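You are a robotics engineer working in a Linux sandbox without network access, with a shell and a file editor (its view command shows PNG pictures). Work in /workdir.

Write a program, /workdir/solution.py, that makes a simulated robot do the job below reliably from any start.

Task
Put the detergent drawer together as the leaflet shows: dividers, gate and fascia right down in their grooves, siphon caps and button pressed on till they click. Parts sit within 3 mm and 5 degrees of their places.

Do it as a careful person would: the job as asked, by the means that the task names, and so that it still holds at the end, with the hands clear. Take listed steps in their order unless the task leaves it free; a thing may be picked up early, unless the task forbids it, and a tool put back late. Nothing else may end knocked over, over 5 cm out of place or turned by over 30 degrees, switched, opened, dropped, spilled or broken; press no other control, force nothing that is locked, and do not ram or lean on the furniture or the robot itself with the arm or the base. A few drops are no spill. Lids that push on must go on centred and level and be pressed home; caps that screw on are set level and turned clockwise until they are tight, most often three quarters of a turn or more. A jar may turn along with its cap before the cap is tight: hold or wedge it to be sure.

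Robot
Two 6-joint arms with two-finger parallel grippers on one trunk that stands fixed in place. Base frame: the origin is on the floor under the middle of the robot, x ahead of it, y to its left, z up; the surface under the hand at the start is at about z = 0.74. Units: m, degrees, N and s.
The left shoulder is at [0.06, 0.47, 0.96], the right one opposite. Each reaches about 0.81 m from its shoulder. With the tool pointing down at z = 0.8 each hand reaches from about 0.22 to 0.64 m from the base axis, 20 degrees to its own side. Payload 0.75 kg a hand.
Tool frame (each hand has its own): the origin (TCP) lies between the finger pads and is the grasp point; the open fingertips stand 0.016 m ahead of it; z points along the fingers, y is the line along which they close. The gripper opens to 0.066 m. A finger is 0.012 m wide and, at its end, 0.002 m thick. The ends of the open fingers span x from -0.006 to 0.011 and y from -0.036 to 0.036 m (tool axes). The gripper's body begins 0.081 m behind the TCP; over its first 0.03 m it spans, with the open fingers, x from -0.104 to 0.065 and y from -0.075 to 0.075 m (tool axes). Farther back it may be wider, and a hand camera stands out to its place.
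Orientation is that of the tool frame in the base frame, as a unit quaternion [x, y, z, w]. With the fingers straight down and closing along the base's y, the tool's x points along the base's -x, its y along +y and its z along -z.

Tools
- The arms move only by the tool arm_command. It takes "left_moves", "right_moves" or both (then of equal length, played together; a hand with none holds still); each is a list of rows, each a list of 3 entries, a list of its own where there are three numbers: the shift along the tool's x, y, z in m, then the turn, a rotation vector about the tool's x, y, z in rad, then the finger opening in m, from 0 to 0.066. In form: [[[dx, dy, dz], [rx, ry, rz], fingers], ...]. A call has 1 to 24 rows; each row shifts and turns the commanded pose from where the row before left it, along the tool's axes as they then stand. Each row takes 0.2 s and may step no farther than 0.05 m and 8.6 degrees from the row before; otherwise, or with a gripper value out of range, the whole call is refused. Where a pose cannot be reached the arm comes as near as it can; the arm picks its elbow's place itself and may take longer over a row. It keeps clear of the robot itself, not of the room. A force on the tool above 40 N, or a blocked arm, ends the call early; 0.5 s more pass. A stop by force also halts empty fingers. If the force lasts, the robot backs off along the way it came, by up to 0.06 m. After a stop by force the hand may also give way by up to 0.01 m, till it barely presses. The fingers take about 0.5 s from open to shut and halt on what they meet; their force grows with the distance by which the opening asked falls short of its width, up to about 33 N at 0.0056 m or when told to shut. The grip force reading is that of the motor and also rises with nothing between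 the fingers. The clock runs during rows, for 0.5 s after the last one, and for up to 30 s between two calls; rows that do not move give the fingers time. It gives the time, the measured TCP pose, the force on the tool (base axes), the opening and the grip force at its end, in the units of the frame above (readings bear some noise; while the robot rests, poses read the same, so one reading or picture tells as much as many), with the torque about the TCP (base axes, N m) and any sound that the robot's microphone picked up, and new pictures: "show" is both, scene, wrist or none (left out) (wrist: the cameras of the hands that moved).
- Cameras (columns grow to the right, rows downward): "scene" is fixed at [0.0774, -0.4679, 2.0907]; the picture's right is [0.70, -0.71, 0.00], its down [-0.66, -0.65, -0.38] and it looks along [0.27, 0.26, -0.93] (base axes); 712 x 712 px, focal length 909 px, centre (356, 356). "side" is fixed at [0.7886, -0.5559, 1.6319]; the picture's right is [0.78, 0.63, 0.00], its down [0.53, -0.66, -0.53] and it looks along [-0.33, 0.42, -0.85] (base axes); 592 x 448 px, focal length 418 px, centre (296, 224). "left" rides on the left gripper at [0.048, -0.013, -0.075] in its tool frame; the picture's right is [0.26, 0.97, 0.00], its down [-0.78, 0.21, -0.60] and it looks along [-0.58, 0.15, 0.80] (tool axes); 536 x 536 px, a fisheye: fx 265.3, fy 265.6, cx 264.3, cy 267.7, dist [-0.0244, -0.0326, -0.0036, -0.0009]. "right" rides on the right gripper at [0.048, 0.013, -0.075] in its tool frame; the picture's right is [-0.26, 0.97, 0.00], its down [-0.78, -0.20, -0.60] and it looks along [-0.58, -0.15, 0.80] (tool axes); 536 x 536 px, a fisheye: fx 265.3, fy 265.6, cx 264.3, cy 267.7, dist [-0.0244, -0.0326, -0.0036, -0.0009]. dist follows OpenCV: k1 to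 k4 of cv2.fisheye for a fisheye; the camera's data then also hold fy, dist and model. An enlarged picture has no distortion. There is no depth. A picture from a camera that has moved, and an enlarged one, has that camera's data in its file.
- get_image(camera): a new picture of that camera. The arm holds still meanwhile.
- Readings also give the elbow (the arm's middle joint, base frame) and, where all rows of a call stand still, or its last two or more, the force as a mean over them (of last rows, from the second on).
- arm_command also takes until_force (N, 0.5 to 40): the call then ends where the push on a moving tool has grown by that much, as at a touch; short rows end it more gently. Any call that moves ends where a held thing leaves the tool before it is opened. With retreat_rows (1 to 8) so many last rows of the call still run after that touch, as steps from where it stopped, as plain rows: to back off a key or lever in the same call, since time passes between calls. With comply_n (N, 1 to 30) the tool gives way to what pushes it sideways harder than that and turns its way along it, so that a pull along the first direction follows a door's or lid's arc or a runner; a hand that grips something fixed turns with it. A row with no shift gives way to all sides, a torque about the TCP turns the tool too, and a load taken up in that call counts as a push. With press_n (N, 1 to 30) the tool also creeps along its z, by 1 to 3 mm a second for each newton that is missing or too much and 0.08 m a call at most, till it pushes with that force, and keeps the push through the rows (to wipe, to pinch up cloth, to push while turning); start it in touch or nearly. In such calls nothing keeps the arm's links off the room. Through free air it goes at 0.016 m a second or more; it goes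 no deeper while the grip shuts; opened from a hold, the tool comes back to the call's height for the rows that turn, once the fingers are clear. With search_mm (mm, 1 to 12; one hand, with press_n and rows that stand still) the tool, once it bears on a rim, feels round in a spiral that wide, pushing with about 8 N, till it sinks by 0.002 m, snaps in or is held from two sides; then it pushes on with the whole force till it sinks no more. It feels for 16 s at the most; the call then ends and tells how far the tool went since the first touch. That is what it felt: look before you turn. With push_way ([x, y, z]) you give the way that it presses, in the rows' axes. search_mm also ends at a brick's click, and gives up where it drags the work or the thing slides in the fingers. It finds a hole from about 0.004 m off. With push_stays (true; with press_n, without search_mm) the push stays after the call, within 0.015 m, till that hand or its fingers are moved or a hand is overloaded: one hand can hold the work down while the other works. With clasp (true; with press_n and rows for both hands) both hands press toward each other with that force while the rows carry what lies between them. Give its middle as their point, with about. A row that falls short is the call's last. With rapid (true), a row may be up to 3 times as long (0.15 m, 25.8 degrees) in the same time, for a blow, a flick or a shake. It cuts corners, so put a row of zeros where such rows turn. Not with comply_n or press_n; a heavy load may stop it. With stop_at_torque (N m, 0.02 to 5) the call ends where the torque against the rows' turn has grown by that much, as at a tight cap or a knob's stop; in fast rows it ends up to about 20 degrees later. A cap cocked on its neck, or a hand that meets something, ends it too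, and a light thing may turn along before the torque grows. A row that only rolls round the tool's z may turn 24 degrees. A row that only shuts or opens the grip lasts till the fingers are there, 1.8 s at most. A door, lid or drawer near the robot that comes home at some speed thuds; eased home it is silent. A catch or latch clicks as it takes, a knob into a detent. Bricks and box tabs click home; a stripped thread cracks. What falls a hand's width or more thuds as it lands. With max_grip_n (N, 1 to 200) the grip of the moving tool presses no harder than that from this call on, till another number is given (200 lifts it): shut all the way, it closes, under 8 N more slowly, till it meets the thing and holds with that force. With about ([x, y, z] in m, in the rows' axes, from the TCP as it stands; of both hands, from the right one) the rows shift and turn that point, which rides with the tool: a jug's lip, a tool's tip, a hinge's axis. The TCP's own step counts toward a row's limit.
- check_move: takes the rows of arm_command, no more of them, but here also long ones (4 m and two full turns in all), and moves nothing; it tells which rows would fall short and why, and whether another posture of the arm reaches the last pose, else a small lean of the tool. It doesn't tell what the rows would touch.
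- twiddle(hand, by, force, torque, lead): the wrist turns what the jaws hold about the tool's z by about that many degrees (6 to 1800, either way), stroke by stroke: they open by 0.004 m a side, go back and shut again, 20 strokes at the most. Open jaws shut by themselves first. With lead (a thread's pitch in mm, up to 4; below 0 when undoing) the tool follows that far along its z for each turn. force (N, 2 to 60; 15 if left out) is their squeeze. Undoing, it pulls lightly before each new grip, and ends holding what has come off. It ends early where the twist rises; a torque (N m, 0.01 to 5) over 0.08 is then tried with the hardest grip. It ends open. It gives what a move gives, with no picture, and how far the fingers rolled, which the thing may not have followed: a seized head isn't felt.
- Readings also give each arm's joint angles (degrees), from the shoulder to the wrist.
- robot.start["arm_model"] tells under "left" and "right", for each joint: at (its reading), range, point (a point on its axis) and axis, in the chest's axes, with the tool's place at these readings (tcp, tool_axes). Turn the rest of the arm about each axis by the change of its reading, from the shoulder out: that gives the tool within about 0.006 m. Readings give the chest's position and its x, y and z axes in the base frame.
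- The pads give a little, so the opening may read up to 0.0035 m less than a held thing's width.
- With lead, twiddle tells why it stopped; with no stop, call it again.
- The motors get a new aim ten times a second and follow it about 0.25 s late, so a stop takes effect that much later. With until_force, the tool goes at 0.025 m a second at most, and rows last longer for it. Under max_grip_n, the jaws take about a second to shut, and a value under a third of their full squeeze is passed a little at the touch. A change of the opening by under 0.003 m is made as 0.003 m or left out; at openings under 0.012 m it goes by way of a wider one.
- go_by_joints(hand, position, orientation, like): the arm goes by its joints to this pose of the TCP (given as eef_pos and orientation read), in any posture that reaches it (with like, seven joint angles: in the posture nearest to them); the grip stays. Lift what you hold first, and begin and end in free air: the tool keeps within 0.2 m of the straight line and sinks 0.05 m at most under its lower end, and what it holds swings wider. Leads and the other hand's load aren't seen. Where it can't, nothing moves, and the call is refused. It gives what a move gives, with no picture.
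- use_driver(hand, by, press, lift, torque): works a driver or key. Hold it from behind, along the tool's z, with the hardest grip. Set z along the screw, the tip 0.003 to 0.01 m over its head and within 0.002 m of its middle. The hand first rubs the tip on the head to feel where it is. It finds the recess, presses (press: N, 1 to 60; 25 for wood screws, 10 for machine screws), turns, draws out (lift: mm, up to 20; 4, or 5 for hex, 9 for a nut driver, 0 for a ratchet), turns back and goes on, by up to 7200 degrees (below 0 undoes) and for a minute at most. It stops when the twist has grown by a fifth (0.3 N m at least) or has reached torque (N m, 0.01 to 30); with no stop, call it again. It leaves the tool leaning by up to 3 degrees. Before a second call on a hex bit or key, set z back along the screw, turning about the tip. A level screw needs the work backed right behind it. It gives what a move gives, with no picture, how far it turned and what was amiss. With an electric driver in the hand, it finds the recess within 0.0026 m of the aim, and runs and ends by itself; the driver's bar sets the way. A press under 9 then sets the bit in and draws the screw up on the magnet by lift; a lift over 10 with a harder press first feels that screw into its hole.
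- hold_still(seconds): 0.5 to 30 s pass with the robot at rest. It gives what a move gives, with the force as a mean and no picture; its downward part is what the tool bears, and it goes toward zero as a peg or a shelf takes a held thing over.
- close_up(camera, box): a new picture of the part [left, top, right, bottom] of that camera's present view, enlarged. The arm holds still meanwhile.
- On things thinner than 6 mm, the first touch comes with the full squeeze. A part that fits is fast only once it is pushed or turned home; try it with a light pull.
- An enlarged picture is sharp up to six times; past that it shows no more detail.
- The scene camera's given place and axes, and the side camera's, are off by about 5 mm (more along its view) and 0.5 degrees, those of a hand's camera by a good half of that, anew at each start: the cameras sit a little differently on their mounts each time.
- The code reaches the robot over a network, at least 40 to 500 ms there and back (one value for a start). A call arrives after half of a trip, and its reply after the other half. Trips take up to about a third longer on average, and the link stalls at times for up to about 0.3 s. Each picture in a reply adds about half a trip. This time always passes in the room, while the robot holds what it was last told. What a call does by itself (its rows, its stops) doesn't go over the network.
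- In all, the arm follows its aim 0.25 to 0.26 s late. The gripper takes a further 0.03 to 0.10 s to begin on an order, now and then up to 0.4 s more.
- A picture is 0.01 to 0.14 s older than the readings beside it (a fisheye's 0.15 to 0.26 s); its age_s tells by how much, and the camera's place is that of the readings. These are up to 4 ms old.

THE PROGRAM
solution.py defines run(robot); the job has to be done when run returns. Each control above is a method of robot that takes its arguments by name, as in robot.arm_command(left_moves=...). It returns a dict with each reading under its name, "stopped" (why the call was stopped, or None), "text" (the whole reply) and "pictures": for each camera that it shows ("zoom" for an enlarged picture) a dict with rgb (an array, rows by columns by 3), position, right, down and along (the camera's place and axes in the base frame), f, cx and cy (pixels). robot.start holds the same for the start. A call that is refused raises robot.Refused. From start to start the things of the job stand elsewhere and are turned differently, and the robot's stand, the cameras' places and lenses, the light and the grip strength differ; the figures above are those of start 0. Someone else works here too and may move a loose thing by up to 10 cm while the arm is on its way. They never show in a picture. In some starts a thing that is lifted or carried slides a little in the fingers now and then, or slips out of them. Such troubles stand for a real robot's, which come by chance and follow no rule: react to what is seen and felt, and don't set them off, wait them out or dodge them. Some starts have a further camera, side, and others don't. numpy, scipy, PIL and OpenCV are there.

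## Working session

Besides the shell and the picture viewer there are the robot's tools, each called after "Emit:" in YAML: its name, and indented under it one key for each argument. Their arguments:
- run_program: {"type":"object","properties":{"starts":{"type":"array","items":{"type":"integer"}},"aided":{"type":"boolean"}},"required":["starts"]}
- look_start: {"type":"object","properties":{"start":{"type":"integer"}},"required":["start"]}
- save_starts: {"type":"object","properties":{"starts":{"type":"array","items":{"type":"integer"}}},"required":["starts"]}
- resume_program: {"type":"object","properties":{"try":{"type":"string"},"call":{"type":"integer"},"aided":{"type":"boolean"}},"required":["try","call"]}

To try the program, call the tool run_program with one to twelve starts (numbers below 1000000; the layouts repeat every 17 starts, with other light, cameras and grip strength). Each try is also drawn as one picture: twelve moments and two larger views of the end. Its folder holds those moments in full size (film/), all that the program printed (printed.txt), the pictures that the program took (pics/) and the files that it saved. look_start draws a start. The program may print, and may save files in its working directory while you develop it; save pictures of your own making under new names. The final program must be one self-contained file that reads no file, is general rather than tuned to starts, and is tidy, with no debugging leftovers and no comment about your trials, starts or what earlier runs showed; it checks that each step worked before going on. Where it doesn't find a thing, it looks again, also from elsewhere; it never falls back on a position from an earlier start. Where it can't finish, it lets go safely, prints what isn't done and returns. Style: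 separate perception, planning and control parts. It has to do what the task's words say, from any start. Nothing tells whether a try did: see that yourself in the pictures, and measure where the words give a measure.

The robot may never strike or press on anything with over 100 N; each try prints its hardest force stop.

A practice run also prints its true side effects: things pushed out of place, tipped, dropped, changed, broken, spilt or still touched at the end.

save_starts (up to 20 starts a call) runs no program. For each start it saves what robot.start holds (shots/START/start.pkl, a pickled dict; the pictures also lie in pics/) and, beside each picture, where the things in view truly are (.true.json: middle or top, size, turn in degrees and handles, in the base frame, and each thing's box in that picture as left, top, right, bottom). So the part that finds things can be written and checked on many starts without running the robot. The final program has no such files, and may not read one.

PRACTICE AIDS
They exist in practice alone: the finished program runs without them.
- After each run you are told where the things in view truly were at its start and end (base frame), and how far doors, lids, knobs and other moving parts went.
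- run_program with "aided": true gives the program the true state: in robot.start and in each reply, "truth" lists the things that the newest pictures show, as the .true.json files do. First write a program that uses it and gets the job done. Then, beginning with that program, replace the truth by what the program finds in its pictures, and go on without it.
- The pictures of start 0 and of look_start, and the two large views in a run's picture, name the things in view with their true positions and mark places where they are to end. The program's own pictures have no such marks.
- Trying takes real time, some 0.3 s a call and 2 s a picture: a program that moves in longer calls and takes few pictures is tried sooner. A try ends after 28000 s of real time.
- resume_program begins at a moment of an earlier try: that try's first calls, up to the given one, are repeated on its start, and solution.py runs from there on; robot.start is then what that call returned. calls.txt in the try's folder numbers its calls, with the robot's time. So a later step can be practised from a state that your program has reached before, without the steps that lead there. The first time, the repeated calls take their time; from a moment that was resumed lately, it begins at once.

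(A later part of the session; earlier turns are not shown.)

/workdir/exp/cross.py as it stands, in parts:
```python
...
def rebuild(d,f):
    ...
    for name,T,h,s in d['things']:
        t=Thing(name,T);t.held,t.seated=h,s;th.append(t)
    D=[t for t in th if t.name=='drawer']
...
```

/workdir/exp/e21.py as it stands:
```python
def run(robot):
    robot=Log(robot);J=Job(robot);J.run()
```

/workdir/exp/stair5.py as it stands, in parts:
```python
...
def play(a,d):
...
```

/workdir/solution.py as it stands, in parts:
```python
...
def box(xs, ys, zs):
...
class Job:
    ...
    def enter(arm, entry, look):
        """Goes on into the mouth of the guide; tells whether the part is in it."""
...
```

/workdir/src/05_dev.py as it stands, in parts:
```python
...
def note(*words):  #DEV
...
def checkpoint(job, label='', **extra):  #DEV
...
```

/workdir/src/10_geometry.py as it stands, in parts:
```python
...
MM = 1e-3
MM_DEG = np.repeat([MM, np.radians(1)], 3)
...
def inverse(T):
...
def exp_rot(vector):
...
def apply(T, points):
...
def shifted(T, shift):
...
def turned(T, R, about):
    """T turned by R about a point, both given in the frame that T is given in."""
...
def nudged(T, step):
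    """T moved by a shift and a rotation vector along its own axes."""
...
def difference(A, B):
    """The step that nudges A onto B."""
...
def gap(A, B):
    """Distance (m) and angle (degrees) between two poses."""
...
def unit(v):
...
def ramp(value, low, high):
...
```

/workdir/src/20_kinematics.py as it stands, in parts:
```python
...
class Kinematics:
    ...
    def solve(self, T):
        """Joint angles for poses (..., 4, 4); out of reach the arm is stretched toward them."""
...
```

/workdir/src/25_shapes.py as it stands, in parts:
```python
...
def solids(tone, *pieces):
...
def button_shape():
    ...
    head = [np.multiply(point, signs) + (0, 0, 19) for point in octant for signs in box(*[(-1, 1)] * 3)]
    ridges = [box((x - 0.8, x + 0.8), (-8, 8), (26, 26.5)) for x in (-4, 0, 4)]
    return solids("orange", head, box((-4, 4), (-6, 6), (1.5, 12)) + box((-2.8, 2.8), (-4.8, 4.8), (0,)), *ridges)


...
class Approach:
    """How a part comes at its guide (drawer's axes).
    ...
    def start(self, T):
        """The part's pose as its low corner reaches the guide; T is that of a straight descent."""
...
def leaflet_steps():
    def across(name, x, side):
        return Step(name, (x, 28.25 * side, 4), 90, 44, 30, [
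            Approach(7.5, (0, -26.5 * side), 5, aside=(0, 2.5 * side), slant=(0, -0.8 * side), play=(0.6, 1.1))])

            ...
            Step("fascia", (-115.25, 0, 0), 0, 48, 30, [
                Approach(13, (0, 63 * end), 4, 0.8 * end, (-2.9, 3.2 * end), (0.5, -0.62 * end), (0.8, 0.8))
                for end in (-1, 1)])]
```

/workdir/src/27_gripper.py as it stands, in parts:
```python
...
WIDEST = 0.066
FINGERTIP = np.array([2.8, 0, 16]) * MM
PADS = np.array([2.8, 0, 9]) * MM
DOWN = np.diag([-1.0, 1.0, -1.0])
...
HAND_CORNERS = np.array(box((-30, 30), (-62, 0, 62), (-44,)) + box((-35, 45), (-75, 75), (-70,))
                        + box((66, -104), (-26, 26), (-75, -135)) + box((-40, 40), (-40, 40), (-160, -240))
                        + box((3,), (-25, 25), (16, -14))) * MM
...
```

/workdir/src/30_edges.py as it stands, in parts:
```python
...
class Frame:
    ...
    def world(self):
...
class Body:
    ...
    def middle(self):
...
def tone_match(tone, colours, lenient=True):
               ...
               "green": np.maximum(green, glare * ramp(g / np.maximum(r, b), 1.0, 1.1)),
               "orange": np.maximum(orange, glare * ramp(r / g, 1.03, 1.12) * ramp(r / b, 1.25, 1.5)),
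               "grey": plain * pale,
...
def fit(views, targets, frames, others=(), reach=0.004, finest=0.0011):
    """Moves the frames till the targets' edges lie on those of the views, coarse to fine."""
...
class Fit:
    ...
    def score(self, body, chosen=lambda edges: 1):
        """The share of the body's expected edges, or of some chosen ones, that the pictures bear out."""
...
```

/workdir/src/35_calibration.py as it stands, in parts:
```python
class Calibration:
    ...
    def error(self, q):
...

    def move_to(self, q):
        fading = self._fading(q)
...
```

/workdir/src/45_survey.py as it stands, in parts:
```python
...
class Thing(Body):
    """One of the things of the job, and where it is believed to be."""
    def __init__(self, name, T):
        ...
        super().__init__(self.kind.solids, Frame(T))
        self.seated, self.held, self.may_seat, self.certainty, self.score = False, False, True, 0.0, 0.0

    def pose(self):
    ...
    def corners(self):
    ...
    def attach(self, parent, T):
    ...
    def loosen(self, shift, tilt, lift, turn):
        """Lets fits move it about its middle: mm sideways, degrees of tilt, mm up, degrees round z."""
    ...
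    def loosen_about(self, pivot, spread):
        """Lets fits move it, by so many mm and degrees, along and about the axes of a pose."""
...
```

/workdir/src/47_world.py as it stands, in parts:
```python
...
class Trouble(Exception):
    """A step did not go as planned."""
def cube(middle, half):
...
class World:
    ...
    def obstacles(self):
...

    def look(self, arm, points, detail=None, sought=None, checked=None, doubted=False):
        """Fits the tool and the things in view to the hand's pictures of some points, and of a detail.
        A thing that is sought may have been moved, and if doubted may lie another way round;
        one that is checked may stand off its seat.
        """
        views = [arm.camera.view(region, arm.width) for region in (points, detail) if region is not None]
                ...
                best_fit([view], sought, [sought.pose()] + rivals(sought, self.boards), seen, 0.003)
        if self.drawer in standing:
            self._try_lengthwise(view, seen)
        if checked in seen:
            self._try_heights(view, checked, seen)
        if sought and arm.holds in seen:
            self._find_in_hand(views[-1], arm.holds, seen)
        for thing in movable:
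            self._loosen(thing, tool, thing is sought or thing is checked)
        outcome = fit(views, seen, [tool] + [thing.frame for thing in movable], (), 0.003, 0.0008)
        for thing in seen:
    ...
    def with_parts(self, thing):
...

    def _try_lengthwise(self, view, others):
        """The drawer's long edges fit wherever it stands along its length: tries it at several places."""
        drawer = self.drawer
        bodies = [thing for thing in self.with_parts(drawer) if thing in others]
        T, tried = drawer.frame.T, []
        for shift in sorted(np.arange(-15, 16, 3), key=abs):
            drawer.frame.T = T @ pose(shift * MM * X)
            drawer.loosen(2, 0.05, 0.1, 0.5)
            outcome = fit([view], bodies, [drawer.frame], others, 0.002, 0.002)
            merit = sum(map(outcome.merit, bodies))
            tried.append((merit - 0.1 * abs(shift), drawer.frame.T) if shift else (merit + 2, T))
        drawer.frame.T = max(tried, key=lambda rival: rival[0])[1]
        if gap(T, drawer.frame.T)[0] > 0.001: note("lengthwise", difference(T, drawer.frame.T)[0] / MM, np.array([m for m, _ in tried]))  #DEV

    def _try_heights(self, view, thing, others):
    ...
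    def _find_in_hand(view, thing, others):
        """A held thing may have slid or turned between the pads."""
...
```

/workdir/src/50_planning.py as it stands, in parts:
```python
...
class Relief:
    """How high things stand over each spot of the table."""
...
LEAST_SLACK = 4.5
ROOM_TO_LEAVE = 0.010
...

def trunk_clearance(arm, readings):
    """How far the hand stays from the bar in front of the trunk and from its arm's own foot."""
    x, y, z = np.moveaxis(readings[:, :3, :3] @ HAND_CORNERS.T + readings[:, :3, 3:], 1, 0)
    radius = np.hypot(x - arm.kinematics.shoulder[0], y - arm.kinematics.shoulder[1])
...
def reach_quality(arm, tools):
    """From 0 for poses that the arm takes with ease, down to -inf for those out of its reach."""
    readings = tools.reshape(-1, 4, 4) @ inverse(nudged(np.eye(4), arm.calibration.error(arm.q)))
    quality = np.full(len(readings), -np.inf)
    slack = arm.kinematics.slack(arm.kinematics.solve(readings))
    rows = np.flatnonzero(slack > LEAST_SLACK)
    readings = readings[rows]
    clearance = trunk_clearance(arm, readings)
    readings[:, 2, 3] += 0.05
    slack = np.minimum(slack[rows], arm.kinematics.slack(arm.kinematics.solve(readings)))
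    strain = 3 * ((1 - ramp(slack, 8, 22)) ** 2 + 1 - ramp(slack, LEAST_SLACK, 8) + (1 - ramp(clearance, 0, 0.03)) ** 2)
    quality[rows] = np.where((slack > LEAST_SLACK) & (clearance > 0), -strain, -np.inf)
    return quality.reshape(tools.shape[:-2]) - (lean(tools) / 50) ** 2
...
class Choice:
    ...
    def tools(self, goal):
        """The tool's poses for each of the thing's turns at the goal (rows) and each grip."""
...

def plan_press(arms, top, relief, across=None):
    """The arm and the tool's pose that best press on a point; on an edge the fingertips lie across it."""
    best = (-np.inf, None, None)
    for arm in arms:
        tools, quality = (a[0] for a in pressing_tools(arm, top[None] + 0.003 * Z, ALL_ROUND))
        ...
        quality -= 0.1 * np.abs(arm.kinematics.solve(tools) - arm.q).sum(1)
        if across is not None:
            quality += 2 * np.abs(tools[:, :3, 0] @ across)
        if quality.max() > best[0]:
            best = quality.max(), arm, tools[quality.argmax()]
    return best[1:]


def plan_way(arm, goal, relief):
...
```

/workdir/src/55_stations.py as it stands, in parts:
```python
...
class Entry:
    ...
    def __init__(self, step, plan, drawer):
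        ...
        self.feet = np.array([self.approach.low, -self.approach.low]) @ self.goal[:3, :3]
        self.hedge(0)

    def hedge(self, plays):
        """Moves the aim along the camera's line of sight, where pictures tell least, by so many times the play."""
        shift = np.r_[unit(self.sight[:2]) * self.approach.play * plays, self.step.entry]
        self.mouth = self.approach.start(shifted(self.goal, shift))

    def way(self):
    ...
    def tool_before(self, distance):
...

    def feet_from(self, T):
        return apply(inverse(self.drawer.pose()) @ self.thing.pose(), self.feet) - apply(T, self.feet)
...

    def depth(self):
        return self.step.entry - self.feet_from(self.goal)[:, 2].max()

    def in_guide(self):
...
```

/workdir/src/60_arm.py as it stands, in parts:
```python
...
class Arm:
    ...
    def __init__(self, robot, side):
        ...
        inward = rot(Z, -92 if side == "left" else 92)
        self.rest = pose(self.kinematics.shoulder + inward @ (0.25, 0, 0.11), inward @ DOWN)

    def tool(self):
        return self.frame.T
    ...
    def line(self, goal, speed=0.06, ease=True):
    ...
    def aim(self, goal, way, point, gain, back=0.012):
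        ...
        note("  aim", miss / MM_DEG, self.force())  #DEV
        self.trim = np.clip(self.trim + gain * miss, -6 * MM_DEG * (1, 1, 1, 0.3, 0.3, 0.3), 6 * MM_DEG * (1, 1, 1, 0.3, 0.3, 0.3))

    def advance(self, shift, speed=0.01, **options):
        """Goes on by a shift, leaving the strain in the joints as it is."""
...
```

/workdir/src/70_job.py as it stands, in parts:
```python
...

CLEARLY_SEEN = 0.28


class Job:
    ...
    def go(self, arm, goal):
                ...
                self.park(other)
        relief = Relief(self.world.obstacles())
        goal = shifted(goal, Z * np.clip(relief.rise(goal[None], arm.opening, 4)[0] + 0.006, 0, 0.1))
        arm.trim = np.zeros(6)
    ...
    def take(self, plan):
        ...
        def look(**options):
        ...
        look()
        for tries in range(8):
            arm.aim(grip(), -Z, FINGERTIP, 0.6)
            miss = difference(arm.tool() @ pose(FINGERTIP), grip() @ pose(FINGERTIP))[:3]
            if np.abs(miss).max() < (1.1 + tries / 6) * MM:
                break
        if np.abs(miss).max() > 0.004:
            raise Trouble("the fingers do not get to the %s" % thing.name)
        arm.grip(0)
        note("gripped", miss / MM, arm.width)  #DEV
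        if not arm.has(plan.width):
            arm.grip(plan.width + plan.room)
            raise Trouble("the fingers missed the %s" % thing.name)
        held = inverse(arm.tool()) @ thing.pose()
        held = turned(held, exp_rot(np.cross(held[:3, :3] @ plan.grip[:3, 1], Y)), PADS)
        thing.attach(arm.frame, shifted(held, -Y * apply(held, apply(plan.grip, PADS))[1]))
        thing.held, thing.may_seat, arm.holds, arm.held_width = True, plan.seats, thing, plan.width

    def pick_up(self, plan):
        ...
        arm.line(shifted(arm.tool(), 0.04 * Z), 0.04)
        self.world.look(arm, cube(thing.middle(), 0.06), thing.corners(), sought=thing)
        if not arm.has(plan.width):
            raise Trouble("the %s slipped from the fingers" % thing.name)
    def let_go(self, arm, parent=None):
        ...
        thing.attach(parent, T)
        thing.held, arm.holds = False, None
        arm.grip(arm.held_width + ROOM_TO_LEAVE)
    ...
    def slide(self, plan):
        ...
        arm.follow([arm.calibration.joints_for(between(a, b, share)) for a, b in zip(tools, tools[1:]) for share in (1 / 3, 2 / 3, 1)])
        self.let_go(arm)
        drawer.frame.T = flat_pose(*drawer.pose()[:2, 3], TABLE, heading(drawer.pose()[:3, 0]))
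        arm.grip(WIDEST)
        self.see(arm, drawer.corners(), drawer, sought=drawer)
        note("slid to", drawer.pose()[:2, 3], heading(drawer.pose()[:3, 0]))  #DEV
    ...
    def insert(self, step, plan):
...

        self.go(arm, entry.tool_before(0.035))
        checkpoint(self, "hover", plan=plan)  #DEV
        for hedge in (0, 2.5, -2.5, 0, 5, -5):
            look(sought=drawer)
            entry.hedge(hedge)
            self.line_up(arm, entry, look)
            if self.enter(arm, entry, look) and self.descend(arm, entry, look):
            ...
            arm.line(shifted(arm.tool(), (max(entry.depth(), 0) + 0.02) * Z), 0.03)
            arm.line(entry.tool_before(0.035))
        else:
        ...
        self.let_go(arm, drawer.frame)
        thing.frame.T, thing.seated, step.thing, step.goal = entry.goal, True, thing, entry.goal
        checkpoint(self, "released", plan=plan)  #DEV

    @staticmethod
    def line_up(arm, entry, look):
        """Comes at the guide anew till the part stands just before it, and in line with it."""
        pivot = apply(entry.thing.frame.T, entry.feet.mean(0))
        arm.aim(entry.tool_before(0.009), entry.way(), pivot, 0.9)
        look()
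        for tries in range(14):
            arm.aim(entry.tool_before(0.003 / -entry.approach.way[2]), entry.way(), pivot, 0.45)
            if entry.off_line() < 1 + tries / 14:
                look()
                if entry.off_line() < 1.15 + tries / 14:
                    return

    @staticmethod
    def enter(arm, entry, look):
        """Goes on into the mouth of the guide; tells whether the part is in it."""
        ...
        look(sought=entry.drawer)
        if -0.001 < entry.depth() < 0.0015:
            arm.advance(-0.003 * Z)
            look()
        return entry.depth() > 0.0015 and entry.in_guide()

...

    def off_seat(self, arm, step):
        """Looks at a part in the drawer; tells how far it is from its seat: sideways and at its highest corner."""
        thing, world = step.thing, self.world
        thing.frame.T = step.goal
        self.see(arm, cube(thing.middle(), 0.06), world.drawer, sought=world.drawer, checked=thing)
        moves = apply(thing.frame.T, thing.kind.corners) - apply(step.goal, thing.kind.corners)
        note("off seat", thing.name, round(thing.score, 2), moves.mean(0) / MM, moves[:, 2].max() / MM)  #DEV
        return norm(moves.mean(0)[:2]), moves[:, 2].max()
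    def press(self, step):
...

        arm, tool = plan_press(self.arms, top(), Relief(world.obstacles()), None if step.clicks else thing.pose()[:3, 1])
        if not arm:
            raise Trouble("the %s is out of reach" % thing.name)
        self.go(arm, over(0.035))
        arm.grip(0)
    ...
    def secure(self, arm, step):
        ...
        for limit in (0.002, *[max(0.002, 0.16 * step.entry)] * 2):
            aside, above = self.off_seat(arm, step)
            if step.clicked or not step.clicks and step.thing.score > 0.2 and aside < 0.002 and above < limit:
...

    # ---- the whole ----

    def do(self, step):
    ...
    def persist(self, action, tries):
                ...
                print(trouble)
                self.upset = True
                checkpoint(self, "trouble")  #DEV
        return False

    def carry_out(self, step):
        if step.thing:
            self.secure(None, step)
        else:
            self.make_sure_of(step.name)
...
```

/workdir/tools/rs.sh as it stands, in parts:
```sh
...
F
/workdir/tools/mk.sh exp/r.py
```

```bash
cd /workdir && cat > /tmp/p2.py <<'E'
import sys;sys.path.insert(0,'/workdir/tools')
from sub import sub
# reach by the steady error, snags
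sub('35_calibration.py','''    def move_to(self, q):''','''    def rough_joints_for(self, tools):
        """Like joints_for, for many poses at once, and by the steady part of the error alone."""
        poses = tools @ inverse(nudged(np.eye(4), self.state[12:18]))
        poses[:, :3, 3] -= self.state[6:9]
        poses[:, :3, :3] = exp_rot(-self.state[9:12]) @ poses[:, :3, :3]
        return self.kinematics.solve(poses) - self.state[:6]

    def move_to(self, q):''')
sub('50_planning.py','''    readings = tools.reshape(-1, 4, 4) @ inverse(nudged(np.eye(4), arm.calibration.error(arm.q)))
    quality = np.full(len(readings), -np.inf)
    slack = arm.kinematics.slack(arm.kinematics.solve(readings))
    rows = np.flatnonzero(slack > LEAST_SLACK)
    readings = readings[rows]
    clearance = trunk_clearance(arm, readings)
    readings[:, 2, 3] += 0.05
    slack = np.minimum(slack[rows], arm.kinematics.slack(arm.kinematics.solve(readings)))
    strain = 3 * ((1 - ramp(slack, 8, 22)) ** 2 + 1 - ramp(slack, LEAST_SLACK, 8) + (1 - ramp(clearance, 0, 0.03)) ** 2)
''','''    poses = tools.reshape(-1, 4, 4)
    quality = np.full(len(poses), -np.inf)
    slack = arm.kinematics.slack(arm.calibration.rough_joints_for(poses))
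    rows = np.flatnonzero(slack > LEAST_SLACK)
    poses = poses[rows]
    clearance = trunk_clearance(arm, poses)
    poses[:, 2, 3] += 0.05
    slack = np.minimum(slack[rows], arm.kinematics.slack(arm.calibration.rough_joints_for(poses)))
    strain = 3 * ((1 - ramp(slack, 8, 22)) ** 2 + 1 - ramp(slack, LEAST_SLACK, 8) + (1 - ramp(clearance, 0, 0.03)) ** 2)
    for snag in arm.snags:
        alike = (poses[:, :3, :3] * snag[:3, :3]).sum((1, 2)) > 1 + 2 * np.cos(np.radians(12))
        strain += 1.5 * (alike & (norm(poses[:, :3, 3] - snag[:3, 3], axis=1) < 0.05))
''')
sub('50_planning.py','''def trunk_clearance(arm, readings):''','''def trunk_clearance(arm, tools):''')
sub('50_planning.py','''np.moveaxis(readings[:, :3, :3] @ HAND_CORNERS.T + readings[:, :3, 3:], 1, 0)''','''np.moveaxis(tools[:, :3, :3] @ HAND_CORNERS.T + tools[:, :3, 3:], 1, 0)''')
sub('50_planning.py','''    """From 0 for poses that the arm takes with ease, down to -inf for those out of its reach."""''','''    """From 0 for poses that the arm takes with ease, down to -inf for those out of its reach.

    Poses at which something has gone wrong before count as harder.
    """''')
sub('60_arm.py','''inward @ DOWN)
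''','''inward @ DOWN)
        self.bound_for, self.snags = self.rest, []
''')
sub('60_arm.py','''6 * MM_DEG * (1, 1, 1, 0.3, 0.3, 0.3))
''','''6 * MM_DEG * (1, 1, 1, 0.3, 0.3, 0.3))
        return miss[:3]
''')
sub('70_job.py','''        relief = Relief(self.world.obstacles())
        goal = shifted(''','''        relief, arm.bound_for = Relief(self.world.obstacles()), goal
        goal = shifted(''')
sub('70_job.py','''                self.upset = True
''','''                self.upset = True
                for arm in self.arms:
                    arm.snags += [arm.bound_for] * (arm.bound_for is not arm.rest)
                    arm.bound_for = arm.rest
''')
# take
sub('70_job.py','''        for tries in range(8):
            arm.aim(grip(), -Z, FINGERTIP, 0.6)
            miss = difference(arm.tool() @ pose(FINGERTIP), grip() @ pose(FINGERTIP))[:3]
            if np.abs(miss).max() < (1.1 + tries / 6) * MM:
                break
        if np.abs(miss).max() > 0.004:
            raise Trouble("the fingers do not get to the %s" % thing.name)
        arm.grip(0)
        note("gripped", miss / MM, arm.width)  #DEV
''','''        if not self.lower_fingers(arm, grip()):
            raise Trouble("the fingers do not get to the %s" % thing.name)
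        arm.grip(0)
        note("gripped", difference(arm.tool() @ pose(FINGERTIP), grip() @ pose(FINGERTIP))[:3] / MM, arm.width)  #DEV
''')
sub('70_job.py','''        held = inverse(arm.tool()) @ thing.pose()
        held = turned(held, exp_rot(np.cross(held[:3, :3] @ plan.grip[:3, 1], Y)), PADS)
        thing.attach(arm.frame, shifted(held, -Y * apply(held, apply(plan.grip, PADS))[1]))
        thing.held, thing.may_seat, arm.holds, arm.held_width = True, plan.seats, thing, plan.width
''','''        thing.grip, thing.may_seat, arm.holds, arm.held_width = plan.grip, plan.seats, thing, plan.width
        thing.attach(arm.frame, thing.between_pads(inverse(arm.tool()) @ thing.pose()))

    @staticmethod
    def lower_fingers(arm, goal):
        """Brings the open fingers down to a pose, or onto the floor just above it; tells whether they got there."""
        trim, height, short = arm.trim, 0.0, 0.0
        for tries in range(8):
            miss = arm.aim(shifted(goal, height * Z), -Z, FINGERTIP, 0.6)
            if np.abs(miss @ goal[:3, :3]).max() < (1.1 + tries / 6) * MM:
                break
            if short > 0.0015 and -miss[2] > 0.75 * short:
                arm.trim, height, short = trim, height - miss[2], 0.0
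                note("floor", height / MM)  #DEV
                if height > 0.0045:
                    return False
            else:
                short = -miss[2]
        return norm(miss) < 0.004
''')
sub('70_job.py','''        thing.held, arm.holds = False, None''','''        thing.grip, arm.holds = None, None''')
sub('45_survey.py','''        self.seated, self.held, self.may_seat, self.certainty, self.score = False, False, True, 0.0, 0.0
''','''        self.seated, self.grip, self.may_seat, self.certainty, self.score = False, None, True, 0.0, 0.0

    @property
    def held(self):
        return self.grip is not None

    def between_pads(self, T):
        """A pose in the tool's frame, made square and centred as the shut pads make it."""
        T = turned(T, exp_rot(np.cross(T[:3, :3] @ self.grip[:3, 1], Y)), PADS)
        return shifted(T, -Y * apply(T @ self.grip, PADS)[1])
''')
sub('70_job.py','''            self.let_go(arm)
        if apply(''','''            self.let_go(arm)
        elif not thing and arm.width > arm.opening + 0.0007:
            arm.grip(arm.width + ROOM_TO_LEAVE)
        if apply(''')
# slides in the hand
sub('47_world.py','''checked=None, doubted=False):''','''checked=None, doubted=False, aloft=False):''')
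sub('47_world.py','''        one that is checked may stand off its seat.
''','''        one that is checked may stand off its seat. Aloft, what the hand holds touches nothing else.
''')
sub('47_world.py','''        if self.drawer in standing:
            self._try_lengthwise(view, seen)
''','''        for thing in standing:
            if thing.name == "drawer" or thing.name == "long divider" and thing is sought:
                self._try_lengthwise(view, thing, seen)
''')
sub('47_world.py','''            self._find_in_hand(views[-1], arm.holds, seen)
''','''            self._find_in_hand(views[-1], arm.holds, seen)
            if aloft:
                self._find_slide(views[-1], arm.holds, seen)
''')
sub('47_world.py','''    def _try_lengthwise(self, view, others):
        """The drawer's long edges fit wherever it stands along its length: tries it at several places."""
        drawer = self.drawer
        bodies = [thing for thing in self.with_parts(drawer) if thing in others]
        T, tried = drawer.frame.T, []
        for shift in sorted(np.arange(-15, 16, 3), key=abs):
            drawer.frame.T = T @ pose(shift * MM * X)
            drawer.loosen(2, 0.05, 0.1, 0.5)
            outcome = fit([view], bodies, [drawer.frame], others, 0.002, 0.002)
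            merit = sum(map(outcome.merit, bodies))
            tried.append((merit - 0.1 * abs(shift), drawer.frame.T) if shift else (merit + 2, T))
        drawer.frame.T = max(tried, key=lambda rival: rival[0])[1]
        if gap(T, drawer.frame.T)[0] > 0.001: note("lengthwise", difference(T, drawer.frame.T)[0] / MM, np.array([m for m, _ in tried]))  #DEV
''','''    def _try_lengthwise(self, view, thing, others):
        """A long thing's long edges fit wherever it is along its length: tries it at several places."""
        bodies = [part for part in self.with_parts(thing) if part in others]
        T, tried = thing.frame.T, []
        for shift in sorted(np.arange(-15, 16, 3), key=abs):
            thing.frame.T = T @ pose(shift * MM * X)
            thing.loosen(2, 0.05, 0.1, 0.5)
            outcome = fit([view], bodies, [thing.frame], others, 0.002, 0.002)
            merit = sum(map(outcome.merit, bodies))
            tried.append((merit - 0.1 * abs(shift), thing.frame.T) if shift else (merit + 2, T))
        thing.frame.T = max(tried, key=lambda rival: rival[0])[1]
        if gap(T, thing.frame.T)[0] > 0.001: note("lengthwise", thing.name, difference(T, thing.frame.T)[0] / MM, np.array([m for m, _ in tried]).round())  #DEV
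''')
sub('47_world.py','''    @staticmethod
    def _loosen(''','''    @staticmethod
    def _find_slide(view, thing, others):
        """A plate that has slid down looks like one that is off centre; but the pads keep it centred."""
        T, tool = thing.frame.T, thing.frame.parent.T
        square, down, tried = thing.between_pads(T), unit(-tool[2, :3] * (1, 0, 1)), []
        for slide in (0, 4):
            thing.frame.T = shifted(square, slide * MM * down)
            thing.loosen_about(tool @ pose(PADS, np.c_[np.cross(Y, down), Y, down]), (1, 0.15, 4, 0.7, 2, 0.7))
            tried.append((fit([view], [thing], [thing.frame], others, 0.002, 0.0008).merit(thing) - slide / 4, thing.frame.T))
        slid = max(tried, key=lambda rival: rival[0])[1]
        thing.frame.T = slid if norm(apply(slid @ inverse(square), PADS) - PADS) > 0.002 else T
        if thing.frame.T is not T: note("slid in hand", (apply(slid @ inverse(square), PADS) - PADS) / MM)  #DEV

    @staticmethod
    def _loosen(''')
sub('70_job.py','''thing.corners(), sought=thing)
        if not arm.has''','''thing.corners(), sought=thing, aloft=True)
        if not arm.has''')
sub('70_job.py','''thing.corners(), sought=thing)
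        arm.aim(tool(0.006)''','''thing.corners(), sought=thing, aloft=True)
        arm.aim(tool(0.006)''')
# entry
sub('70_job.py','''        self.go(arm, entry.tool_before(0.035))
        checkpoint(self, "hover", plan=plan)  #DEV
        for hedge in (0, 2.5, -2.5, 0, 5, -5):
            look(sought=drawer)
            entry.hedge(hedge)
''','''        self.go(arm, entry.tool_aloft())
        checkpoint(self, "hover", plan=plan)  #DEV
        for hedge in HEDGES:
            look(sought=drawer, aloft=True)
            entry.hedge(*hedge)
''')
sub('70_job.py','''            arm.line(entry.tool_before(0.035))''','''            arm.line(entry.tool_aloft())''')
sub('70_job.py','''CLEARLY_SEEN = 0.28
''','''CLEARLY_SEEN = 0.28
HEDGES = ((0, 0), (0, 0), (-2.5, 0), (2.5, 0), (0, 1.8), (0, -1.8), (-4.5, 0), (4.5, 0))
''')
sub('70_job.py','''        if -0.001 < entry.depth() < 0.0015:
            arm.advance(-0.003 * Z)
            look()
''','''        for least in (-0.001, 0.0025, 0.0035):
            if entry.depth() < 0.0015 and entry.depths().max() > least:
                arm.advance(-0.003 * Z)
                look()
''')
sub('55_stations.py','''        self.hedge(0)

    def hedge(self, plays):
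        """Moves the aim along the camera's line of sight, where pictures tell least, by so many times the play."""
        shift = np.r_[unit(self.sight[:2]) * self.approach.play * plays, self.step.entry]
        self.mouth = self.approach.start(shifted(self.goal, shift))
''','''        self.hedge(0, 0)

    def hedge(self, along, across):
        """Moves the aim along and across the camera's line of sight, by so many times the play."""
        x, y = unit(self.sight[:2])
        shift = self.approach.play * (along * x - across * y, along * y + across * x)
        self.mouth = self.approach.start(shifted(self.goal, np.r_[shift, self.step.entry]))
''')
sub('55_stations.py','''    def feet_from(self, T):''','''    def tool_aloft(self):
        return shifted(self.tool_before(0.009), 0.024 * Z)

    def feet_from(self, T):''')
sub('55_stations.py','''    def depth(self):
        return self.step.entry - self.feet_from(self.goal)[:, 2].max()
''','''    def depths(self):
        return self.step.entry - self.feet_from(self.goal)[:, 2]

    def depth(self):
        return self.depths().min()
''')
sub('25_shapes.py','''            Approach(7.5, (0, -26.5 * side), 5, aside=(0, 2.5 * side), slant=(0, -0.8 * side), play=(0.6, 1.1))])''','''            Approach(7.5, (0, 26.5 * end), 5, 0, (0, -2.5 * end), (0, 0.8 * end), (0.6, 1.1)) for end in (-1, 1)])''')
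sub('25_shapes.py','''Approach(13, (0, 63 * end), 4, 0.8 * end, (-2.9, 3.2 * end), (0.5, -0.62 * end), (0.8, 0.8))''','''Approach(13, (0, 63 * end), 4, 0.5 * end, (-1.9, 2.3 * end), (0.5, -0.52 * end), (0.5, 0.8))''')
E
python3 /tmp/p2.py && sed -i 's/t=Thing(name,T);t.held,t.seated=h,s;/t=Thing(name,T);t.grip,t.seated=(inverse(T)@d["tool"] if h else None),s;/' exp/cross.py && grep -n "\.held\b" src/*.py | grep "held *=\|held," | head
```

```text
src/05_dev.py:19:    _pickle.dump(dict(call=_dev['calls'], things=[(t.name, t.pose(), t.held, t.seated) for t in seen], camera=view.frame.world(), tool=arm and arm.tool(), width=arm and arm.width, f=view.f, centre=view.centre), open('look%03d.pkl' % _dev['n'], 'wb'))  #DEV
```

```bash
cd /workdir && cat > /tmp/p3.py <<'E'
import sys;sys.path.insert(0,'/workdir/tools')
from sub import sub
sub('70_job.py','''        self.go(arm, entry.tool_aloft())
''','''        step.goal = entry.goal
        self.go(arm, entry.tool_aloft())
''')
sub('70_job.py','''        thing.frame.T, thing.seated, step.thing, step.goal = entry.goal, True, thing, entry.goal''','''        thing.frame.T, thing.seated, step.thing = step.goal, True, thing''')
sub('70_job.py','''    def off_seat(self, arm, step):
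        """Looks at a part in the drawer; tells how far it is from its seat: sideways and at its highest corner."""
        thing, world = step.thing, self.world
        thing.frame.T = step.goal
        self.see(arm, cube(thing.middle(), 0.06), world.drawer, sought=world.drawer, checked=thing)
        moves = apply(thing.frame.T, thing.kind.corners) - apply(step.goal, thing.kind.corners)
''','''    def off_seat(self, arm, thing, seat):
        """Looks at a part in the drawer; tells how far it is from its seat: sideways and at its highest corner."""
        drawer, thing.frame.T = self.world.drawer, seat
        self.see(arm, cube(thing.middle(), 0.06), drawer, sought=drawer, checked=thing)
        moves = apply(thing.frame.T, thing.kind.corners) - apply(seat, thing.kind.corners)
''')
sub('70_job.py','''        arm.grip(0)
        self.off_seat(arm, step)
''','''        arm.grip(0)
        self.off_seat(arm, thing, step.goal)
''')
sub('70_job.py','''aside, above = self.off_seat(arm, step)''','''aside, above = self.off_seat(arm, step.thing, step.goal)''')
sub('70_job.py','''        arm, tool = plan_press(self.arms, top(), Relief(world.obstacles()), None if step.clicks else thing.pose()[:3, 1])
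        if not arm:
            raise Trouble("the %s is out of reach" % thing.name)
''','''        arm, tool = plan_press(self.arms, thing, Relief(world.obstacles()))
''')
sub('50_planning.py','''def plan_press(arms, top, relief, across=None):
    """The arm and the tool's pose that best press on a point; on an edge the fingertips lie across it."""
    best = (-np.inf, None, None)
''','''def plan_press(arms, thing, relief):
    """The arm and the tool's pose that best press on a thing's top; on a plate the fingertips lie across it."""
    best, top = (-np.inf, None, None), apply(thing.pose(), thing.kind.top)
    across = thing.pose()[:3, 1] * (thing.name not in ("cap", "button"))
''')
sub('50_planning.py','''        if across is not None:
            quality += 2 * np.abs(tools[:, :3, 0] @ across)
        if quality.max() > best[0]:
            best = quality.max(), arm, tools[quality.argmax()]
''','''        quality += 2 * np.abs(tools[:, :3, 0] @ across)
        if quality.max() > best[0]:
            best = quality.max(), arm, tools[quality.argmax()]
    if not best[1]:
        raise Trouble("the %s is out of reach" % thing.name)
''')
sub('70_job.py','''    # ---- the whole ----
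''','''    def look_in_seat(self, step):
        """A part that was lost over its guide may have dropped into it."""
        world, thing = self.world, Thing(step.name, step.goal)
        thing.attach(world.drawer.frame, step.goal)
        thing.seated = True
        others = [t for t in world.things if t.seated or t.name != step.name or norm(t.middle() - thing.middle()) > 0.03]
        arm, tool = plan_press(self.arms, thing, Relief(world.obstacles()))
        arm.grip(WIDEST)
        self.go(arm, shifted(tool, 0.04 * Z))
        before, world.things = world.things, others + [thing]
        try:
            if self.off_seat(arm, thing, step.goal)[0] < 0.002 and thing.score > 0.35:
                step.thing = thing
        finally:
            if not step.thing:
                world.things = before
        step.goal = step.thing and step.goal

    # ---- the whole ----
''')
sub('70_job.py','''        if step.thing:
            self.secure(None, step)
''','''        if step.goal is not None and not step.thing and not any(arm.holds for arm in self.arms):
            self.look_in_seat(step)
        if step.thing:
            self.secure(None, step)
''')
E
python3 /tmp/p3.py && cat > exp/glare.py <<'E'
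import sys;sys.path.insert(0,'tools');sys.path.insert(0,'exp')
from cross import *
for run in sorted(glob.glob('runs/034_*')):
    out=[]
    for n,d,f in looks(run):
        H=[t for t in d['things'] if not t[2] and not t[3] and t[0]=='button']
        if not H: continue
        tool,v,th,D=rebuild(d,f);H=[t for t in th if t.name=='button'][0]
        if norm(H.middle()-tool.T[:3,3])>.09: continue
        H.loosen(5,2,.7,4);o=fit([v],[H],[H.frame],th,0.003,0.0008)
        out.append('%d:%.2f'%(n,o.score(H)))
    print(run[5:],*out)
E
python3 exp/glare.py; grep " look " runs/034_start14/notes.txt | grep -A3 "^\[379" | cut -c1-150; grep -B1 "cap is not where" runs/034_start[79]/notes.txt runs/031_start8/notes.txt | cut -c1-170
```

```text
034_start1 47:0.00 48:0.00 49:0.00
034_start14 98:0.54 99:0.43 100:0.44 103:0.45 104:0.28 105:0.33 106:0.40 107:0.58
034_start2 124:0.44 125:0.47 126:0.53
034_start3 109:0.48 114:0.41 115:0.54 116:0.40
034_start4
034_start6
034_start7 95:0.39 96:0.46 117:0.24 118:0.37 119:0.28 120:0.39
034_start9 58:0.18 59:0.00 60:0.00 106:0.46 107:0.50 108:0.52
[379 765s] look 104 [-0.78 -0.07 -0.18 -0.45  0.09  0.06] drawe:0.58 sipho:0.68 cover:0.79 butto:0.27 long :0.46
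[393 789s] look 105 [-0.35  0.05 -0.52 -0.29  0.12  0.09] drawe:0.55 cover:0.81 long :0.36 sipho:0.72 butto:0.31
[396 794s] look 106 [ 1.69  1.21  0.31  0.89 -0.46 -0.18] drawe:0.59 sipho:0.58 butto:0.58
[398 797s] look 107 [ 0.31  0.16  0.86  0.4  -0.08  0.09] drawe:0.59 sipho:0.60 butto:0.55
runs/034_start7/notes.txt-[238 441s] cap end 0 0.16 0.73 0.75 1.0 2.0
runs/034_start7/notes.txt:[238 441s] TROUBLE the cap is not where it was
--
runs/034_start9/notes.txt-[274 535s] look 73 [ 0.89 -0.2  -0.57  0.22  0.22 -0.03] sipho:0.85 cover:0.64 cap:0.24
runs/034_start9/notes.txt:[274 535s] TROUBLE the cap is not where it was
--
runs/031_start8/notes.txt-[294 629s] look 85 [-0.98 -1.03  2.05  1.21 -0.69  0.64] sipho:0.81 cap:0.00
runs/031_start8/notes.txt:[294 629s] TROUBLE the cap is not where it was
```

```bash
cd /workdir && cp src/25_shapes.py /tmp/keep25.py && sed -i 's/(0,)), \*ridges)/(0,)))/' src/25_shapes.py && python3 exp/glare.py && python3 exp/btn.py; cp /tmp/keep25.py src/25_shapes.py; tools/v.sh 034_start14 3 600 104 105 106; X=zzz tools/n.sh 034_start7 234 238 | cut -c1-150;  X=zzz tools/n.sh 034_start9 269 274 | cut -c1-150
```

```text
034_start1 47:0.00 48:0.00 49:0.00
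034_start14 98:0.71 99:0.68 100:0.67 103:0.66 104:0.32 105:0.35 106:0.60 107:0.57
034_start2 124:0.50 125:0.43 126:0.55
034_start3 109:0.51 114:0.43 115:0.63 116:0.60
034_start4
034_start6
034_start7 95:0.39 96:0.46 117:0.28 118:0.40 119:0.45 120:0.43
034_start9 58:0.18 59:0.00 60:0.00 106:0.39 107:0.54 108:0.52
034_start7 [-1.1  0.2 -0.4] 0.52 [-2.3  0.3 -0.7] 0.57 [-1.   0.1 -0.3] 0.25 [ 1.  -0.2  0.2] 0.27 [-2.   0.2 -0.5] 0.29
034_start2 [-1.2  0.1 -0.3] 0.59 [-0.5  0.  -0.1] 0.53 [-0.6  0.1 -0.1] 0.48 [ 1.8 -0.3  0.4] 0.48 [-0.3 -0.4  0.1] 0.36
034_start3 [-0.5  0.1 -0.1] 0.66 [-0.4  0.2 -0. ] 0.63 [-0.4  0.2 -0. ] 0.49 [-0.4  0.2 -0. ] 0.45 [-1.6  0.5 -0.2] 0.52
034_start9 [ 0.6 -0.1  0.4] 0.46 [-3.9  0.7 -1.6] 0.54 [-0.4  0.1 -0. ] 0.51 [-2.8  0.6 -0.4] 0.37 [1.3 0.2 0.2] 0.33
034_start14 [-3.   0.6 -1.6] 0.53 [-3.9  0.8 -1.7] 0.55 [-2.5  0.4 -0.9] 0.50 [-1.2  0.3 -1.3] 0.22 [-1.8  0.4 -0.5] 0.25
031_start0 [-0.4  0.1 -0. ] 0.62 [-0.5  0.1 -0. ] 0.53 [-1.6  0.3 -0.5] 0.54 [ 0.2 -0.1  0.1] 0.44 [ 0.  -0.  -0.1] 0.19
031_start5 [-2.2  0.4 -0.8] 0.53 [-2.4  0.4 -0.8] 0.44 [-2.   0.3 -0.7] 0.23 [-2.4  0.4 -0.8] 0.31 [-2.1  0.3 -0.7] 0.60
031_start8 [-1.2  0.1 -0.3] 0.48 [-0.6  0.  -0.1] 0.58 [-0.7  0.1 -0.1] 0.41 [-0.7  0.1 -0.1] 0.41 [-0.8  0.1 -0.1] 0.44
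031_start18 [-0.  -0.3  0.1] 0.48 [ 0.1  0.6 -0.1] 0.50 [0.1 0.2 0.1] 0.45 [-0.1 -0.7  0.2] 0.45 [ 0.3  0.9 -0.1] 0.31
[234 435s] look 68 [-0.1 0. -0.04 -0.07 -0.03 0.04] sipho:0.74 cover:0.02 cap:0.68 cap:0.65 butto:0.60
[234 435s] cap end 40 0.9 0.6 0.72 1.0 1.37
[234 435s] take cap right -9.41 lean 37.0 [10.43 0. 33.47] 0.016 0.013
[238 441s] look 69 [-0.11 0.74 -0.33 0.47 0.1 -0.16] sipho:0.79 cover:0.00 cap:0.58 cap:0.00 butto:0.56
[238 441s] cap end 0 0.16 0.73 0.75 1.0 2.0
[238 441s] TROUBLE the cap is not where it was
[238 441s] checkpoint trouble
[269 523s] look 72 [ 1.28 -0.35 1.5 -0.54 -0.51 -0.16] sipho:0.70 cover:0.83 cap:0.53 butto:0.39
[269 523s] cap end 40 0.36 0.6 0.32 1.0 -1.0
[269 523s] take cap right -1.0 lean 2.0 [11. -0. 26.2] 0.016 0.013
[274 535s] look 73 [ 0.89 -0.2 -0.57 0.22 0.22 -0.03] sipho:0.85 cover:0.64 cap:0.24
[274 535s] TROUBLE the cap is not where it was
[274 535s] checkpoint trouble
```

View /workdir/view/a.png

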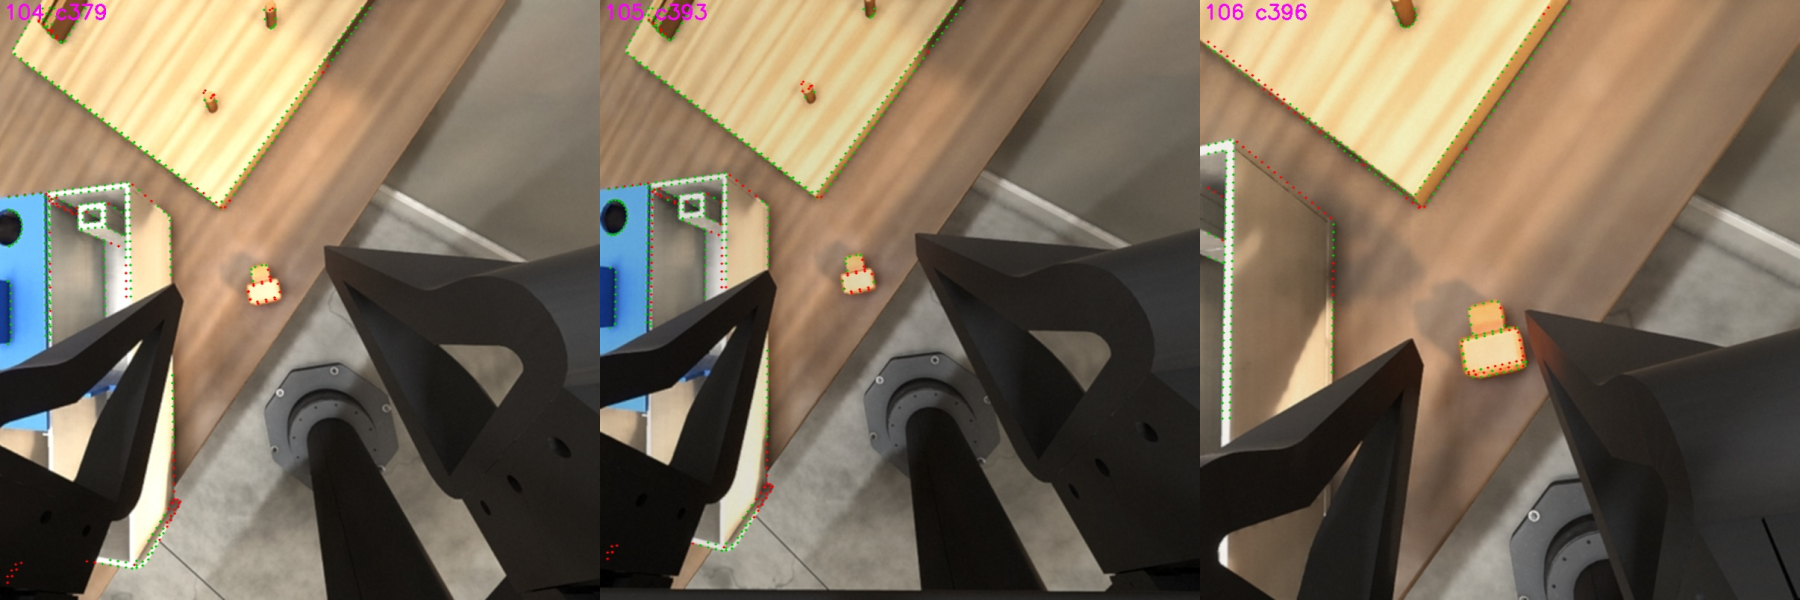

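```bash
cd /workdir && python3 - <<'E'
import sys;sys.path.insert(0,'/workdir/tools')
from sub import sub
sub('30_edges.py','glare * ramp(r / g, 1.03, 1.12) * ramp(r / b, 1.25, 1.5)','glare * ramp(r / b, 1.05, 1.3)')
E
python3 exp/glare.py | grep "t14\|t7"; echo ROBOT; sed -i 's/(0,)), \*ridges)/(0,))) + solids("robot", *ridges)/' src/25_shapes.py && python3 exp/glare.py | grep "t14\|t7" && python3 exp/btn.py; cp /tmp/keep25.py src/25_shapes.py; echo SLAB; sed -i 's/    ridges = .*/    ridges = [box((-4.8, 4.8), (-8, 8), (26, 26.5))]/' src/25_shapes.py && python3 exp/glare.py | grep "t14\|t7" && python3 exp/btn.py; cp /tmp/keep25.py src/25_shapes.py
```

```text
034_start14 98:0.54 99:0.43 100:0.44 103:0.45 104:0.42 105:0.39 106:0.40 107:0.58
034_start7 95:0.39 96:0.46 117:0.34 118:0.39 119:0.27 120:0.39
ROBOT
034_start14 98:0.72 99:0.60 100:0.60 103:0.59 104:0.50 105:0.43 106:0.53 107:0.57
034_start7 95:0.39 96:0.46 117:0.39 118:0.42 119:0.39 120:0.39
034_start7 [-1.1  0.2 -0.4] 0.52 [-2.3  0.3 -0.7] 0.57 [-1.   0.1 -0.3] 0.25 [ 1.  -0.2  0.2] 0.27 [-2.   0.2 -0.5] 0.29
034_start2 [-1.3  0.1 -0.3] 0.53 [-0.4  0.1 -0. ] 0.52 [-0.7  0.1 -0.1] 0.41 [ 1.9 -0.3  0.4] 0.58 [ 1.3 -0.1  0.2] 0.36
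034_start3 [-0.5  0.1 -0.1] 0.59 [-0.2  0.2  0.1] 0.63 [-0.1  0.1  0.1] 0.53 [-0.3  0.2  0.1] 0.53 [-1.6  0.5 -0.2] 0.64
034_start9 [-0.8  0.2 -0.2] 0.47 [-0.4  0.1  0. ] 0.51 [-0.7  0.2 -0.2] 0.51 [-2.2  0.5 -0.6] 0.36 [ 1.1  0.3 -0. ] 0.09
034_start14 [-1.6  0.3 -0.7] 0.56 [-2.2  0.4 -0.8] 0.55 [-2.1  0.4 -0.8] 0.55 [-2.2  0.4 -0.7] 0.30 [-1.9  0.4 -0.5] 0.29
031_start0 [-0.9  0.1 -0.3] 0.61 [-1.1  0.2 -0.3] 0.58 [-2.2  0.4 -0.7] 0.54 [ 0.2 -0.1  0.1] 0.44 [ 0.  -0.  -0.1] 0.19
031_start5 [-2.2  0.4 -0.8] 0.53 [-2.4  0.4 -0.8] 0.44 [-2.   0.3 -0.7] 0.23 [-2.4  0.4 -0.8] 0.32 [-2.1  0.3 -0.7] 0.60
031_start8 [-2.2  0.4 -0.8] 0.51 [-0.9  0.1 -0.2] 0.50 [-0.9  0.1 -0.2] 0.40 [-0.8  0.1 -0.2] 0.39 [-0.9  0.1 -0.2] 0.40
031_start18 [ 0.1  0.1 -0.1] 0.48 [ 0.1  0.6 -0.1] 0.54 [0.1 0.2 0.1] 0.46 [-0.1 -0.7  0.2] 0.49 [ 0.3  0.9 -0.1] 0.34
SLAB
034_start14 98:0.62 99:0.57 100:0.55 103:0.57 104:0.42 105:0.39 106:0.53 107:0.46
034_start7 95:0.39 96:0.46 117:0.36 118:0.41 119:0.43 120:0.32
034_start7 [-1.7  0.3 -0.6] 0.58 [-2.2  0.2 -0.7] 0.62 [-1.6  0.2 -0.5] 0.43 [-1.7  0.2 -0.6] 0.38 [-1.7  0.2 -0.5] 0.41
034_start2 [-1.7  0.2 -0.6] 0.56 [-0.8  0.1 -0.2] 0.51 [-1.   0.1 -0.4] 0.42 [ 2.4 -0.3  0.2] 0.39 [ 2.1 -0.3  0.3] 0.47
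034_start3 [-0.9  0.2 -0.4] 0.58 [-0.6  0.3 -0.2] 0.51 [-0.6  0.2 -0.2] 0.44 [-0.3  0.2  0. ] 0.43 [-1.   0.4 -0.4] 0.50
034_start9 [-0.7  0.1 -0.2] 0.47 [-0.2  0.   0.1] 0.60 [-0.3  0.1  0. ] 0.62 [-3.5  0.9 -0.8] 0.55 [-3.4  1.3 -0.8] 0.44
034_start14 [-2.6  0.5 -1.6] 0.51 [-2.2  0.4 -0.8] 0.46 [-1.9  0.3 -0.7] 0.55 [-2.3  0.5 -0.7] 0.30 [-2.   0.4 -0.5] 0.29
031_start0 [-1.2  0.2 -0.4] 0.65 [-1.   0.1 -0.3] 0.55 [-2.1  0.4 -0.8] 0.57 [-0.3 -0.  -0.4] 0.69 [ 0.1 -0.  -0.6] 0.60
031_start5 [-2.3  0.4 -0.8] 0.57 [-2.5  0.4 -0.9] 0.50 [-2.2  0.3 -0.7] 0.32 [-2.5  0.4 -0.8] 0.37 [-2.   0.3 -0.7] 0.63
031_start8 [-2.1  0.3 -0.7] 0.53 [-1.2  0.2 -0.4] 0.59 [-1.   0.2 -0.4] 0.43 [-0.9  0.2 -0.4] 0.51 [-0.9  0.2 -0.3] 0.50
031_start18 [ 0.  -0.1 -0.1] 0.37 [ 0.1  0.4 -0.1] 0.42 [0.  0.  0.2] 0.39 [-0.2 -0.9  0.3] 0.37 [ 0.1 -0.3  0. ] 0.28
```

```bash
cd /workdir && python3 - <<'E'
import sys;sys.path.insert(0,'/workdir/tools')
from sub import sub
sub('25_shapes.py','''    ridges = [box((x - 0.8, x + 0.8), (-8, 8), (26, 26.5)) for x in (-4, 0, 4)]
    return solids("orange", head, box((-4, 4), (-6, 6), (1.5, 12)) + box((-2.8, 2.8), (-4.8, 4.8), (0,)), *ridges)
''','''    stem = box((-4, 4), (-6, 6), (1.5, 12)) + box((-2.8, 2.8), (-4.8, 4.8), (0,))
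    return solids("orange", head, stem, box((-4.8, 4.8), (-8, 8), (26, 26.5)))
''')
E
tools/mk.sh exp/e21.py; python3 -m pyflakes solution.py 2>/dev/null | head; df -h /workdir | tail -1; du -sh runs
```

```text
/dev/vda        252G  7.0G   75G   9% /
4.9G	runs
```

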